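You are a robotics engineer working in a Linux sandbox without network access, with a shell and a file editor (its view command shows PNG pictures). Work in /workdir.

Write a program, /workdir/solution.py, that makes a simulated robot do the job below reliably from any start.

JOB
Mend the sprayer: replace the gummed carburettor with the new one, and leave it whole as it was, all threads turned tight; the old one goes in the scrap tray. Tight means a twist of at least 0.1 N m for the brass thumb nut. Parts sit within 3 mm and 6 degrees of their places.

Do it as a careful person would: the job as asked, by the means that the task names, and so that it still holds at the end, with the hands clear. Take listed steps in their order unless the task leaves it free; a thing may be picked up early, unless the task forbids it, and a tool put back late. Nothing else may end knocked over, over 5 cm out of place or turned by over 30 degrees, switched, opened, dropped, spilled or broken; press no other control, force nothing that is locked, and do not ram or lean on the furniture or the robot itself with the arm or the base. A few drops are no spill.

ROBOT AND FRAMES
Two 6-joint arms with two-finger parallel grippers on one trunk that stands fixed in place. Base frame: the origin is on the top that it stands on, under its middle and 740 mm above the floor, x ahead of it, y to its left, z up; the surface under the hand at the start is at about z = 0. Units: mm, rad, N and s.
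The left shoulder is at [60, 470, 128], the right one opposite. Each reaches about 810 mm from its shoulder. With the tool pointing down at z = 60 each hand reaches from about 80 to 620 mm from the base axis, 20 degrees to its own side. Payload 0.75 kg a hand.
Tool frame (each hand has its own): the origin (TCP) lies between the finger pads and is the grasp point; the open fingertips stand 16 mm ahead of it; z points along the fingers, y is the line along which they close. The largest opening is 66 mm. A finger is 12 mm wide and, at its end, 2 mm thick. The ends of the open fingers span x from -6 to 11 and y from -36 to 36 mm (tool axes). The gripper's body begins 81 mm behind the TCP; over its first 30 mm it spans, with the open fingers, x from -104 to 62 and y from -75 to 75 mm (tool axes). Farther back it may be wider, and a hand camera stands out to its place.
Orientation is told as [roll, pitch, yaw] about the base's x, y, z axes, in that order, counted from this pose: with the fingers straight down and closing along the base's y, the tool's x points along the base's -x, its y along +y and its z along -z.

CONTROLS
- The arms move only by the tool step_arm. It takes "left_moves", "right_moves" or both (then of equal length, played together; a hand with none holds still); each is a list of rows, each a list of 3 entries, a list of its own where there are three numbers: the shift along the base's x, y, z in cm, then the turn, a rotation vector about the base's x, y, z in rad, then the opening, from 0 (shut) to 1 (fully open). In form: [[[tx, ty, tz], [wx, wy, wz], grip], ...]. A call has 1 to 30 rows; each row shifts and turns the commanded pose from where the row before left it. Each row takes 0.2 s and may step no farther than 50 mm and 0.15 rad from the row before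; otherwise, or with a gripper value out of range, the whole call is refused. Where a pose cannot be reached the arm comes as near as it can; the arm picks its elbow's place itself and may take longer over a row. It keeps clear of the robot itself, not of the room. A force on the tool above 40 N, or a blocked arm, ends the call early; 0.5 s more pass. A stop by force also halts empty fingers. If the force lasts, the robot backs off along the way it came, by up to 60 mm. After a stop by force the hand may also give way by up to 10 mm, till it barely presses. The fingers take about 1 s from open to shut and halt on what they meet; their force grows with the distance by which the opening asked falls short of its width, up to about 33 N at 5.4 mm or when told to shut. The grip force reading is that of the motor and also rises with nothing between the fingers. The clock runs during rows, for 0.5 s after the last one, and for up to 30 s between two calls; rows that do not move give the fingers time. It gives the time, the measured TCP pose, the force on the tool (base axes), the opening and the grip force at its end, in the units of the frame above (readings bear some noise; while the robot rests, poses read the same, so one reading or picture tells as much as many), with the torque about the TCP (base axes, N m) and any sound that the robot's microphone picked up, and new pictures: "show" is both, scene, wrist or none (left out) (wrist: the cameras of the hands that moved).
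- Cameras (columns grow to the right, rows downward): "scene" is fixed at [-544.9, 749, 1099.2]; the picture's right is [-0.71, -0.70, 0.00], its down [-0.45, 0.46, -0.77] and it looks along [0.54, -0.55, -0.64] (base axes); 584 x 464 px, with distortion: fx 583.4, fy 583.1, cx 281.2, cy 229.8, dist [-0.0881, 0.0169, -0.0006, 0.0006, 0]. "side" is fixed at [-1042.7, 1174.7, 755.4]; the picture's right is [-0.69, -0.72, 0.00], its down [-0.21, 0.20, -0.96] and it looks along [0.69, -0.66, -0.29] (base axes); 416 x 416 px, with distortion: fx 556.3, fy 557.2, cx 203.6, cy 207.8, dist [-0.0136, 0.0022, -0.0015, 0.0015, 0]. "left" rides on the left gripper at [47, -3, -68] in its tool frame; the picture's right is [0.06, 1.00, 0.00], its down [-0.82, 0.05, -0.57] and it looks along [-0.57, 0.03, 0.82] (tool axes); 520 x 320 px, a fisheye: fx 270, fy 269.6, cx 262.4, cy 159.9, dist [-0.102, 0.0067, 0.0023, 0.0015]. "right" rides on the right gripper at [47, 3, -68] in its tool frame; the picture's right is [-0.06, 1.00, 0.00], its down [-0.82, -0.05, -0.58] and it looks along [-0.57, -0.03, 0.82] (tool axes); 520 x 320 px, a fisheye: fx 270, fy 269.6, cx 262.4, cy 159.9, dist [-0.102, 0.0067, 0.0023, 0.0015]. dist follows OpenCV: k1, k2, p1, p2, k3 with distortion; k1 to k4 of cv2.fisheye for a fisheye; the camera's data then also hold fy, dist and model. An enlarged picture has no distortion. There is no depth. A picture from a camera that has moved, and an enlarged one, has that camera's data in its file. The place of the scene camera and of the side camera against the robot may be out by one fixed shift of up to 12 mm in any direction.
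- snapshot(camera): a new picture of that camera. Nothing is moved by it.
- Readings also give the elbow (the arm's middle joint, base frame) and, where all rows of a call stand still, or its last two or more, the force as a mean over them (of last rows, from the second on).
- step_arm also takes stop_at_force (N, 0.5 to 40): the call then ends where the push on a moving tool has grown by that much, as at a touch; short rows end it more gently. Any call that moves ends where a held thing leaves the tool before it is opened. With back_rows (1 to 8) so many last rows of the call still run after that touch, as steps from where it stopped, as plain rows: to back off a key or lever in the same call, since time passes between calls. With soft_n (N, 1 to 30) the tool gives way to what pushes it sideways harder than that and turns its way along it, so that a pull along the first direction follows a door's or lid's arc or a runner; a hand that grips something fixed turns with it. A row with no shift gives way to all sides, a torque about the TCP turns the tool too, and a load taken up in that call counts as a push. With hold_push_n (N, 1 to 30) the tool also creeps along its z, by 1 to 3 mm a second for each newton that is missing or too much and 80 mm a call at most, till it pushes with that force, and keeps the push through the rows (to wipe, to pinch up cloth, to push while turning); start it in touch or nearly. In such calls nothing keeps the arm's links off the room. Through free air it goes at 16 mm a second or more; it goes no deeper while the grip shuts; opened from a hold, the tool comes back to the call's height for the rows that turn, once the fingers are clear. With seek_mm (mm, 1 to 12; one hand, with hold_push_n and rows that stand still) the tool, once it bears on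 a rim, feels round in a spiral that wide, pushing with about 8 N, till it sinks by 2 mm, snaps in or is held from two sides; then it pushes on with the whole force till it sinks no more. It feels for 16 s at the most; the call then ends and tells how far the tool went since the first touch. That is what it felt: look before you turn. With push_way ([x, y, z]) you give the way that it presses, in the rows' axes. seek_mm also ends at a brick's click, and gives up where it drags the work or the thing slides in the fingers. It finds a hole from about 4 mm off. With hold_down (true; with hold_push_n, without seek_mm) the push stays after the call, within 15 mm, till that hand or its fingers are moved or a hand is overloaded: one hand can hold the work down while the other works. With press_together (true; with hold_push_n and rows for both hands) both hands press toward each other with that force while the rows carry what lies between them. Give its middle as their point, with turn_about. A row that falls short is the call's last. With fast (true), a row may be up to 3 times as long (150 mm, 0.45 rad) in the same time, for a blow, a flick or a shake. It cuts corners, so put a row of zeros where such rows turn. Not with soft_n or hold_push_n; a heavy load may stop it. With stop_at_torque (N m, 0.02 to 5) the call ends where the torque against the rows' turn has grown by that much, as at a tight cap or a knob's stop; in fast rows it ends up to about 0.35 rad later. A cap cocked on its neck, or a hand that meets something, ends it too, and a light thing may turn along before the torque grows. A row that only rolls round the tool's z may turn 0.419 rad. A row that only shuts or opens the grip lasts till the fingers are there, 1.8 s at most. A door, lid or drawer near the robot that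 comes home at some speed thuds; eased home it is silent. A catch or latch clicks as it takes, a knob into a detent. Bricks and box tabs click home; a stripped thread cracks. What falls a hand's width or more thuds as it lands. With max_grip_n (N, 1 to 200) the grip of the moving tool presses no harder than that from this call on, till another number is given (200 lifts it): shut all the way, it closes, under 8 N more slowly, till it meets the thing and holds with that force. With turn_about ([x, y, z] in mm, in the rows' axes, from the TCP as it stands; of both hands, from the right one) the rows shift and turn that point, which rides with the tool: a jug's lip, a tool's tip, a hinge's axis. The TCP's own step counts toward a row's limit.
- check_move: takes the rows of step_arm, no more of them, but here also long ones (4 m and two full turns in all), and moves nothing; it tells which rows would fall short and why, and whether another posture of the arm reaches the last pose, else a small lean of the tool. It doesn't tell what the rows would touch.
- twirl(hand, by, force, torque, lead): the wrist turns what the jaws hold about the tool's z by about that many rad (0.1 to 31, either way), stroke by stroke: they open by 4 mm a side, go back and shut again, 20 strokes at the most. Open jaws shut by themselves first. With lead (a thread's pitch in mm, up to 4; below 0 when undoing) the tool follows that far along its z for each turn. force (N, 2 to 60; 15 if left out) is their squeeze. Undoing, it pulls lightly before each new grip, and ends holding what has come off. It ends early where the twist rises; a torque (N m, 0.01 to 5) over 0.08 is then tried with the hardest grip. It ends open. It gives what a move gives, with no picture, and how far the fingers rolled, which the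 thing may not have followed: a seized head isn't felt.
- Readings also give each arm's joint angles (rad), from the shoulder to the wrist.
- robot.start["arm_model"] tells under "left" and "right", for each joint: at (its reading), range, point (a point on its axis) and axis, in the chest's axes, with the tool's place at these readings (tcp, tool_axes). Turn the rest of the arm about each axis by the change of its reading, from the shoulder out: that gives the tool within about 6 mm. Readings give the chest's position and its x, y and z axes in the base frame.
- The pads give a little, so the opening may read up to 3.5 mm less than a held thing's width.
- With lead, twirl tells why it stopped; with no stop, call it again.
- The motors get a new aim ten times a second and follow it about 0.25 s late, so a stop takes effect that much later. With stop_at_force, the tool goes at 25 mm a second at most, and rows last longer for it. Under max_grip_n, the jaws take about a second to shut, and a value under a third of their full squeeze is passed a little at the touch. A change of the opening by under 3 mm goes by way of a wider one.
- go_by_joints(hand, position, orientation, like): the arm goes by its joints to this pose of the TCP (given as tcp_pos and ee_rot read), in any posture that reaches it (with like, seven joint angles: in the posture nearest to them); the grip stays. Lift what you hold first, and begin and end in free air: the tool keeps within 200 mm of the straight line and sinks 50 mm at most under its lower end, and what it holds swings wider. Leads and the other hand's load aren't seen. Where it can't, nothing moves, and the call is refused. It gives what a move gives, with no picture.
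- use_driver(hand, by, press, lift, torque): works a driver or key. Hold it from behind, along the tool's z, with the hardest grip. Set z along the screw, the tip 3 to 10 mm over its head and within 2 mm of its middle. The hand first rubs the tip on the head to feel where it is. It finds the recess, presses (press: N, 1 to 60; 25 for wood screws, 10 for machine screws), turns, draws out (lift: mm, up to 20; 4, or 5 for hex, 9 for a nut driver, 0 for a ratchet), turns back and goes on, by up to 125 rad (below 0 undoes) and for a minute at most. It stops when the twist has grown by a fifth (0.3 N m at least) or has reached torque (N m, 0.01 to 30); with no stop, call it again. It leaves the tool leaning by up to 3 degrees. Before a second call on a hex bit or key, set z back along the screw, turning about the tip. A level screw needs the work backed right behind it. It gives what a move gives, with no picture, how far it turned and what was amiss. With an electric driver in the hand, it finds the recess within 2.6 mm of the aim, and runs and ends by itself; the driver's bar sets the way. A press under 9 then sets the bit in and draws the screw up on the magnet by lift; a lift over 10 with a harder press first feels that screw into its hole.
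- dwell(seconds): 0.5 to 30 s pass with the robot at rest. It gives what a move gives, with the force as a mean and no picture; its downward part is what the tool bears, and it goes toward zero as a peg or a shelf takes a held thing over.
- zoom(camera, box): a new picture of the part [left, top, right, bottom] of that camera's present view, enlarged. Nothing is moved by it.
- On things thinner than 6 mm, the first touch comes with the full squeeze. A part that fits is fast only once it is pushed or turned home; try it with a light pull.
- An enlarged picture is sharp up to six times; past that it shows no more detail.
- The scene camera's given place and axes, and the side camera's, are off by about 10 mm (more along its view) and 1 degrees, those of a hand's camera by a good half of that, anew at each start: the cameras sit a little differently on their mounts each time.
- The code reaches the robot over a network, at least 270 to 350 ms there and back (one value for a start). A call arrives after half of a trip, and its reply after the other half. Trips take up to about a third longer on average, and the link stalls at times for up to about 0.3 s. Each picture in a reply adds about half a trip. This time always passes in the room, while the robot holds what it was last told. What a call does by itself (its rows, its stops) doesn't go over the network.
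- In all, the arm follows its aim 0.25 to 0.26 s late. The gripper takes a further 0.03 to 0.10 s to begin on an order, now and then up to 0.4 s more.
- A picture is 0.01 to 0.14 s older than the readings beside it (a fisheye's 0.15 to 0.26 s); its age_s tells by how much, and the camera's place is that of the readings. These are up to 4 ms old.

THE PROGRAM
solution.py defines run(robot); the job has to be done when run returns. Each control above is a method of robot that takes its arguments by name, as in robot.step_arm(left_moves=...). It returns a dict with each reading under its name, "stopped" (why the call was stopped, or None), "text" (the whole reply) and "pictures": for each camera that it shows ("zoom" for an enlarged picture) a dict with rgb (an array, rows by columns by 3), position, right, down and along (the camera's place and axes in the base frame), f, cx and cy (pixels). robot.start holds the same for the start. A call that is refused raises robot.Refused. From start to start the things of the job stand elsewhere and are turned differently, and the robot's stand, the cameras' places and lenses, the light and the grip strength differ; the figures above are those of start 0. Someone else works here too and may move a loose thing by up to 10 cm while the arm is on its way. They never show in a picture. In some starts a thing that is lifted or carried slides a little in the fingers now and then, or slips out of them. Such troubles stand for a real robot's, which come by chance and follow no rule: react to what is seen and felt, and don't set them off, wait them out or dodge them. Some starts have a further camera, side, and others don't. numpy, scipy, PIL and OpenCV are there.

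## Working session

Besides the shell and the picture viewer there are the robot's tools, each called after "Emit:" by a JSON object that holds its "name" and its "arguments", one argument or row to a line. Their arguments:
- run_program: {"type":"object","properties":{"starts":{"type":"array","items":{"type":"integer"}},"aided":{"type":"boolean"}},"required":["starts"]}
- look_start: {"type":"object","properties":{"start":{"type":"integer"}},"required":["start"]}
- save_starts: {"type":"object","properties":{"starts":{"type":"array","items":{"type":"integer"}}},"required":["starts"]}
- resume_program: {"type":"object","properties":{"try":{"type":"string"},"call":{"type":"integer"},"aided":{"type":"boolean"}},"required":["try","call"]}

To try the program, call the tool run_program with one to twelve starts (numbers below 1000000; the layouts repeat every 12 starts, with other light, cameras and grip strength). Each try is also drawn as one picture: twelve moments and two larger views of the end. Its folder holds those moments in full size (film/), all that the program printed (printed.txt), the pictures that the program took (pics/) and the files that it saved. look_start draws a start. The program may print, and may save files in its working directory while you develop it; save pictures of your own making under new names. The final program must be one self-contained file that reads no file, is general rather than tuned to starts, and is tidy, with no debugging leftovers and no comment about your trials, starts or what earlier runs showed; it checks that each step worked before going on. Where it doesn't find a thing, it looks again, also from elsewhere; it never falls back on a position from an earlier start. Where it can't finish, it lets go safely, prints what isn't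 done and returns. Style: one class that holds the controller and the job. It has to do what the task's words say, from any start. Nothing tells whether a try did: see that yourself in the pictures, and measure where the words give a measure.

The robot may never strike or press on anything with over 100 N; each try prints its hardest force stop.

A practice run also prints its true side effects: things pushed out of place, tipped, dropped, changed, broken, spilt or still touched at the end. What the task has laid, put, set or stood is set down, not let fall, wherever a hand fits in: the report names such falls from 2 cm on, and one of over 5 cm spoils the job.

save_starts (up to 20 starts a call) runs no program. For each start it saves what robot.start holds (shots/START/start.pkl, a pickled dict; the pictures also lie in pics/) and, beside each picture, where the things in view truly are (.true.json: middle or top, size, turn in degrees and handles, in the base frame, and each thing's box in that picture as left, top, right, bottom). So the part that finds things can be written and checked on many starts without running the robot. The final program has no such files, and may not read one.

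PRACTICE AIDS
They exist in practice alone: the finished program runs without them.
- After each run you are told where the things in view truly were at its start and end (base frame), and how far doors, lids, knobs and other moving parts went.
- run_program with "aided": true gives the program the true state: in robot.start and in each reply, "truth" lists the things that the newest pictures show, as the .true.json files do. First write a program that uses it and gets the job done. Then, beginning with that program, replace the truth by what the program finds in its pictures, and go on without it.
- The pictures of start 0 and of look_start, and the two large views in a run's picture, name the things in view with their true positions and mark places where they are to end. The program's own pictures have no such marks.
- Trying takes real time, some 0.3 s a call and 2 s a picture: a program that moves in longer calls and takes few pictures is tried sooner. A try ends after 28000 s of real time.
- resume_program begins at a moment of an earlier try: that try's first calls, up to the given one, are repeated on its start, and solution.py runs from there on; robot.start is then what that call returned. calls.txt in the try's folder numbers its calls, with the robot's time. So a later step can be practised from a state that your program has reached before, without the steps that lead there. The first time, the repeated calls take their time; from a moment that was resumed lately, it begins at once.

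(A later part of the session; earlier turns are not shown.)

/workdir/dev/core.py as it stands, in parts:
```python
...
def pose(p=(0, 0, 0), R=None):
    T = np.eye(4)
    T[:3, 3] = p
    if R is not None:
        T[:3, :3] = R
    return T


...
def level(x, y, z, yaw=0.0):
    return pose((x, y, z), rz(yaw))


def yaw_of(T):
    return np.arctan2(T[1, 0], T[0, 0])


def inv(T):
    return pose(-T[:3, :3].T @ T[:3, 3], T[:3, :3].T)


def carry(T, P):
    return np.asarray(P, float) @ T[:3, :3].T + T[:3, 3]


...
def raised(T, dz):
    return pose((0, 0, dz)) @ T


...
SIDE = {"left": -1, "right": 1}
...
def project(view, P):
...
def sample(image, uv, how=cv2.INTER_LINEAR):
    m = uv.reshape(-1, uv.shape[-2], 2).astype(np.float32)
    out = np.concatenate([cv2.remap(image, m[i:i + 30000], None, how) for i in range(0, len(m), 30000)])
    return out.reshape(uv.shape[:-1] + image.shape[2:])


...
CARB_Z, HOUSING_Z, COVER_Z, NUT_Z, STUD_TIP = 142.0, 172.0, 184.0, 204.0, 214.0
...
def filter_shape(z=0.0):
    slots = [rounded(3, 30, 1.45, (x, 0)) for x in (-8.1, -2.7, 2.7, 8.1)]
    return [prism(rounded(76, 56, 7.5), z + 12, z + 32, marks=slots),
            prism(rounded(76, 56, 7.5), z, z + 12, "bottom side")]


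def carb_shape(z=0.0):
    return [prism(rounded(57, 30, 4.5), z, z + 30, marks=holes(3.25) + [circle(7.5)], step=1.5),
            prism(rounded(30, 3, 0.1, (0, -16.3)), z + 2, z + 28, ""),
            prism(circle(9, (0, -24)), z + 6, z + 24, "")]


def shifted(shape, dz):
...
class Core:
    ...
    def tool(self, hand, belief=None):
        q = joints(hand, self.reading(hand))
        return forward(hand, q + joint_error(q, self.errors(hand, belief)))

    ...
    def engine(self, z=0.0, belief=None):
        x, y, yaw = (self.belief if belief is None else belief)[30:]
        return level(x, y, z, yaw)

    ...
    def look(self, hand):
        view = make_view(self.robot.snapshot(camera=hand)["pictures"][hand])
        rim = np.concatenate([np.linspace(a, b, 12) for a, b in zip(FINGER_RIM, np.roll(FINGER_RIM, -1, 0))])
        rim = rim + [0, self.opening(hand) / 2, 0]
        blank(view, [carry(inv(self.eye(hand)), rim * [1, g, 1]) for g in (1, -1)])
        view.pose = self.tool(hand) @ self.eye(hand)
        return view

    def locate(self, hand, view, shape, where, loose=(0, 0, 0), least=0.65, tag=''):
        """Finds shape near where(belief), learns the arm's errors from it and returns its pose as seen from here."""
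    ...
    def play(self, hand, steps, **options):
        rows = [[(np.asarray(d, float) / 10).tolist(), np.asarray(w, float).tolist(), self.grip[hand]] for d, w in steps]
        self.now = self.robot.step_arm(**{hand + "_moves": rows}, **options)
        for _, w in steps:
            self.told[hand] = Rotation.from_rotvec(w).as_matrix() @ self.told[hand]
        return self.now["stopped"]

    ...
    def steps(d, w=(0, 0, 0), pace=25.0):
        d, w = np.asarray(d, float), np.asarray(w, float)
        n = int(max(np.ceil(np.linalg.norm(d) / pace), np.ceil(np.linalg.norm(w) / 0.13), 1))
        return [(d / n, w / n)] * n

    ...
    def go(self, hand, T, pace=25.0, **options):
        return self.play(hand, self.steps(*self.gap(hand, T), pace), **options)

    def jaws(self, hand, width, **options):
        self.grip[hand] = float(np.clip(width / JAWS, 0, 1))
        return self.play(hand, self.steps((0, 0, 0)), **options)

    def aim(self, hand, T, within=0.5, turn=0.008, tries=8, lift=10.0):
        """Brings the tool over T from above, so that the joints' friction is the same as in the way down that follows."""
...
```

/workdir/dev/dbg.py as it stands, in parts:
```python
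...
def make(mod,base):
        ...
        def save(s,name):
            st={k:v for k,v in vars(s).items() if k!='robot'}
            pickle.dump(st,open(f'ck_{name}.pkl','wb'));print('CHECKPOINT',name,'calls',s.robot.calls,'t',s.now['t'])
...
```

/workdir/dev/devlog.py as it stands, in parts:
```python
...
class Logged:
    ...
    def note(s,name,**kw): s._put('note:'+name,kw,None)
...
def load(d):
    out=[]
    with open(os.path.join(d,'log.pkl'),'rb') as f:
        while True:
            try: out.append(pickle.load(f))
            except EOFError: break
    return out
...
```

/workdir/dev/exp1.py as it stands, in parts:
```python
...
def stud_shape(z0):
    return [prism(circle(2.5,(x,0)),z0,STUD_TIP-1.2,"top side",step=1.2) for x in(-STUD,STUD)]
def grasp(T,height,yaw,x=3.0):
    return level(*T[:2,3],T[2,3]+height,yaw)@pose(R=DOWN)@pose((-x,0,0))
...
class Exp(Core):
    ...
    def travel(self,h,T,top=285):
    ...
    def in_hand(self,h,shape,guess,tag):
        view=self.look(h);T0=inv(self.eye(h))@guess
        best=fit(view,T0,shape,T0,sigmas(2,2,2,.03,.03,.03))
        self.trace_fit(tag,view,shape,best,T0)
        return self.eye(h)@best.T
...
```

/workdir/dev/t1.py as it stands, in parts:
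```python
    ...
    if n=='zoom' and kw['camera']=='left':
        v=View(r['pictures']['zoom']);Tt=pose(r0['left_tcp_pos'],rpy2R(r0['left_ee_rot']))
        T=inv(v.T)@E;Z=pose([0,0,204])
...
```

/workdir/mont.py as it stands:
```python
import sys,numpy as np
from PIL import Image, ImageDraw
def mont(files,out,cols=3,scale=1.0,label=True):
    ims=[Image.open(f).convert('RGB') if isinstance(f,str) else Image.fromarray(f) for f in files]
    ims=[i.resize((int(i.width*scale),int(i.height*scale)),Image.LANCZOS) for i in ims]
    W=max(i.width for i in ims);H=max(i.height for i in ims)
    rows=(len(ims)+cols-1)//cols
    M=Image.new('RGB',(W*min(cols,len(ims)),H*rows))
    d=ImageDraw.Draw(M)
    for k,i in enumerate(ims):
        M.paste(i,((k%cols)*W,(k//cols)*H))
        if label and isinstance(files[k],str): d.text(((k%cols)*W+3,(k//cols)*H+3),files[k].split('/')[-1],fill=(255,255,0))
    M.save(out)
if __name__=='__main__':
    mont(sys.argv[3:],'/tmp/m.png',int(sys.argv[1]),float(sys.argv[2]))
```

```bash
cd /workdir; cat > show.sh <<'E'
#!/bin/bash
d=$(ls -d /workdir/runs/* | sort | tail -${2:-1} | head -1); echo $d
sed -E -e "s/(right|left) joints allow a turn about the tool's z of/Z/g" -e 's/None \| \["Z: [^"]*"\]//' $d/printed.txt | cut -c1-${1:-200}
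E
chmod +x show.sh; ./show.sh | head -60
```

```text
/workdir/runs/011_start7
over t=131 tool [ 195.35 -332.04   47.87] [ 0.15 -0.11 79.98] F [1.1, 0.0, 4.1] M [-0.11, 0.19, -0.06] open 18.1 30.9 
 press t=134 tool [ 197.5  -332.18   21.36] [-0.1  -0.03 79.86] F [1.3, 1.1, 4.4] M [-0.18, 0.3, -0.06] open 18.1 30.9 
 press t=135 tool [ 197.76 -332.32   17.97] [-0.12 -0.02 79.96] F [1.3, 0.3, 4.8] M [-0.19, 0.26, -0.07] open 18.1 31.3 
 press t=136 tool [ 197.9  -332.35   16.18] [-0.13 -0.02 79.95] F [-2.7, -1.9, 18.4] M [-0.36, 0.2, -0.11] open 17.9 31.1 
 press t=138 tool [ 197.9  -332.35   16.08] [-0.13 -0.01 79.83] F [-8.2, -5.2, 36.2] M [-0.6, 0.19, -0.11] open 17.9 30.8 
 relieved t=139 tool [ 197.9  -332.37   16.16] [-0.24 -0.01 79.83] F [-4.9, -2.7, 13.0] M [0.05, -0.26, 0.02] open 17.9 31.1 
open t=141 tool [ 192.04 -331.24   16.65] [ 0.69  0.63 80.03] F [-8.8, 0.6, 11.9] M [-0.33, 0.2, -0.07] open 38.1 0.0 
  fit 3 parked 0.73 doubt 0.5 [-2.06 -1.25 -1.98] [-0.18  0.18 -0.08]
  fit 4 eng 0.91 doubt 0.3 [ 0.07 -0.2  -0.38] [ 0.06 -0.03 -0.04]
at nut t=166 tool [141.07 -12.97 224.03] [-0.11 -0.09 80.18] F [2.1, 12.9, 5.1] M [-0.3, -0.06, -0.03] open 40.2 0.0 
pull t=226 tool [139.78 -14.28 226.9 ] [  -0.06   -0.65 -118.08] F [-3.4, -15.0, -19.6] M [0.4, -0.04, 0.02] open 18.0 30.8 
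pull t=239 tool [139.88 -14.03 237.94] [  -0.42    0.55 -118.62] F [-2.0, -11.1, -6.6] M [0.25, -0.14, -0.08] open 17.9 31.1 
over t=251 tool [ 148.66 -335.87   46.69] [-0.03 -0.51 80.21] F [0.4, 1.0, 3.4] M [-0.2, 0.1, 0.0] open 17.9 30.8 
 press t=254 tool [ 148.13 -334.83   21.44] [-0.   -0.36 79.74] F [1.4, 0.1, 4.7] M [-0.28, 0.24, -0.09] open 17.9 31.0 
 press t=255 tool [ 148.33 -334.77   18.01] [-0.08 -0.52 79.66] F [-0.2, 0.4, 4.6] M [-0.23, 0.22, -0.1] open 17.9 30.6 
 press t=256 tool [ 148.25 -334.68   17.3 ] [-0.09 -0.51 79.59] F [-4.7, -6.0, 29.2] M [-0.49, 0.25, -0.15] open 17.9 30.9 
 relieved t=258 tool [ 148.35 -334.77   17.4 ] [-0.09 -0.52 79.65] F [-2.3, -0.7, 5.2] M [0.17, -0.13, -0.06] open 17.9 31.0 
open t=260 tool [ 146.42 -334.24   17.64] [ 0.32 -0.4  79.26] F [-1.3, 2.6, 2.8] M [-0.13, -0.09, 0.01] open 39.2 0.0 
  fit 5 parked 0.86 doubt 1.1 [-1.17 -4.44 -1.53] [-0.11  0.09 -0.14]
CHECKPOINT nutsparked calls 66 t 261.6
  fit 6 eng 0.82 doubt 0.8 [-0.13 -0.03  0.63] [0.01 0.04 0.01]
at filter t=288 tool [140.59 -32.12 187.82] [ 0.18  0.56 89.48] F [2.1, 9.8, 4.7] M [-0.26, 0.14, -0.01] open 66.0 0.1 
CHECKPOINT atfilter calls 80 t 287.9
shut t=290 tool [139.99 -31.72 186.63] [ 0.3  0.5 89.3] F [1.7, 12.6, 5.7] M [-0.35, 0.07, -0.01] open 55.4 30.7 
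  fit 7 held 0.87 doubt 0.3 [-0.12 -0.37  0.91] [0.38 0.07 0.16]
lift t=293 tool [140.07 -32.78 197.34] [ 0.3   0.68 89.14] F [-0.5, -1.0, -6.7] M [0.31, -0.08, 0.01] open 55.4 30.9 
lift t=295 tool [139.96 -32.7  214.74] [ 0.3   0.62 89.24] F [-0.6, -4.0, -6.6] M [0.31, -0.03, 0.0] open 55.4 31.2 
lift t=296 tool [140.06 -32.63 233.9 ] [ 0.16  0.11 89.34] F [-2.4, -9.5, -6.7] M [0.29, -0.05, 0.02] open 55.4 30.8 
lift t=298 tool [139.99 -33.15 250.67] [ 0.14 -0.18 89.55] F [-2.8, -13.0, -7.7] M [0.29, -0.01, 0.04] open 55.4 30.5 
  fit 8 held 0.87 doubt 0.0 [-0.01 -0.03  0.03] [-0.13  0.04 -0.16]
CHECKPOINT filterup calls 88 t 298.1
```

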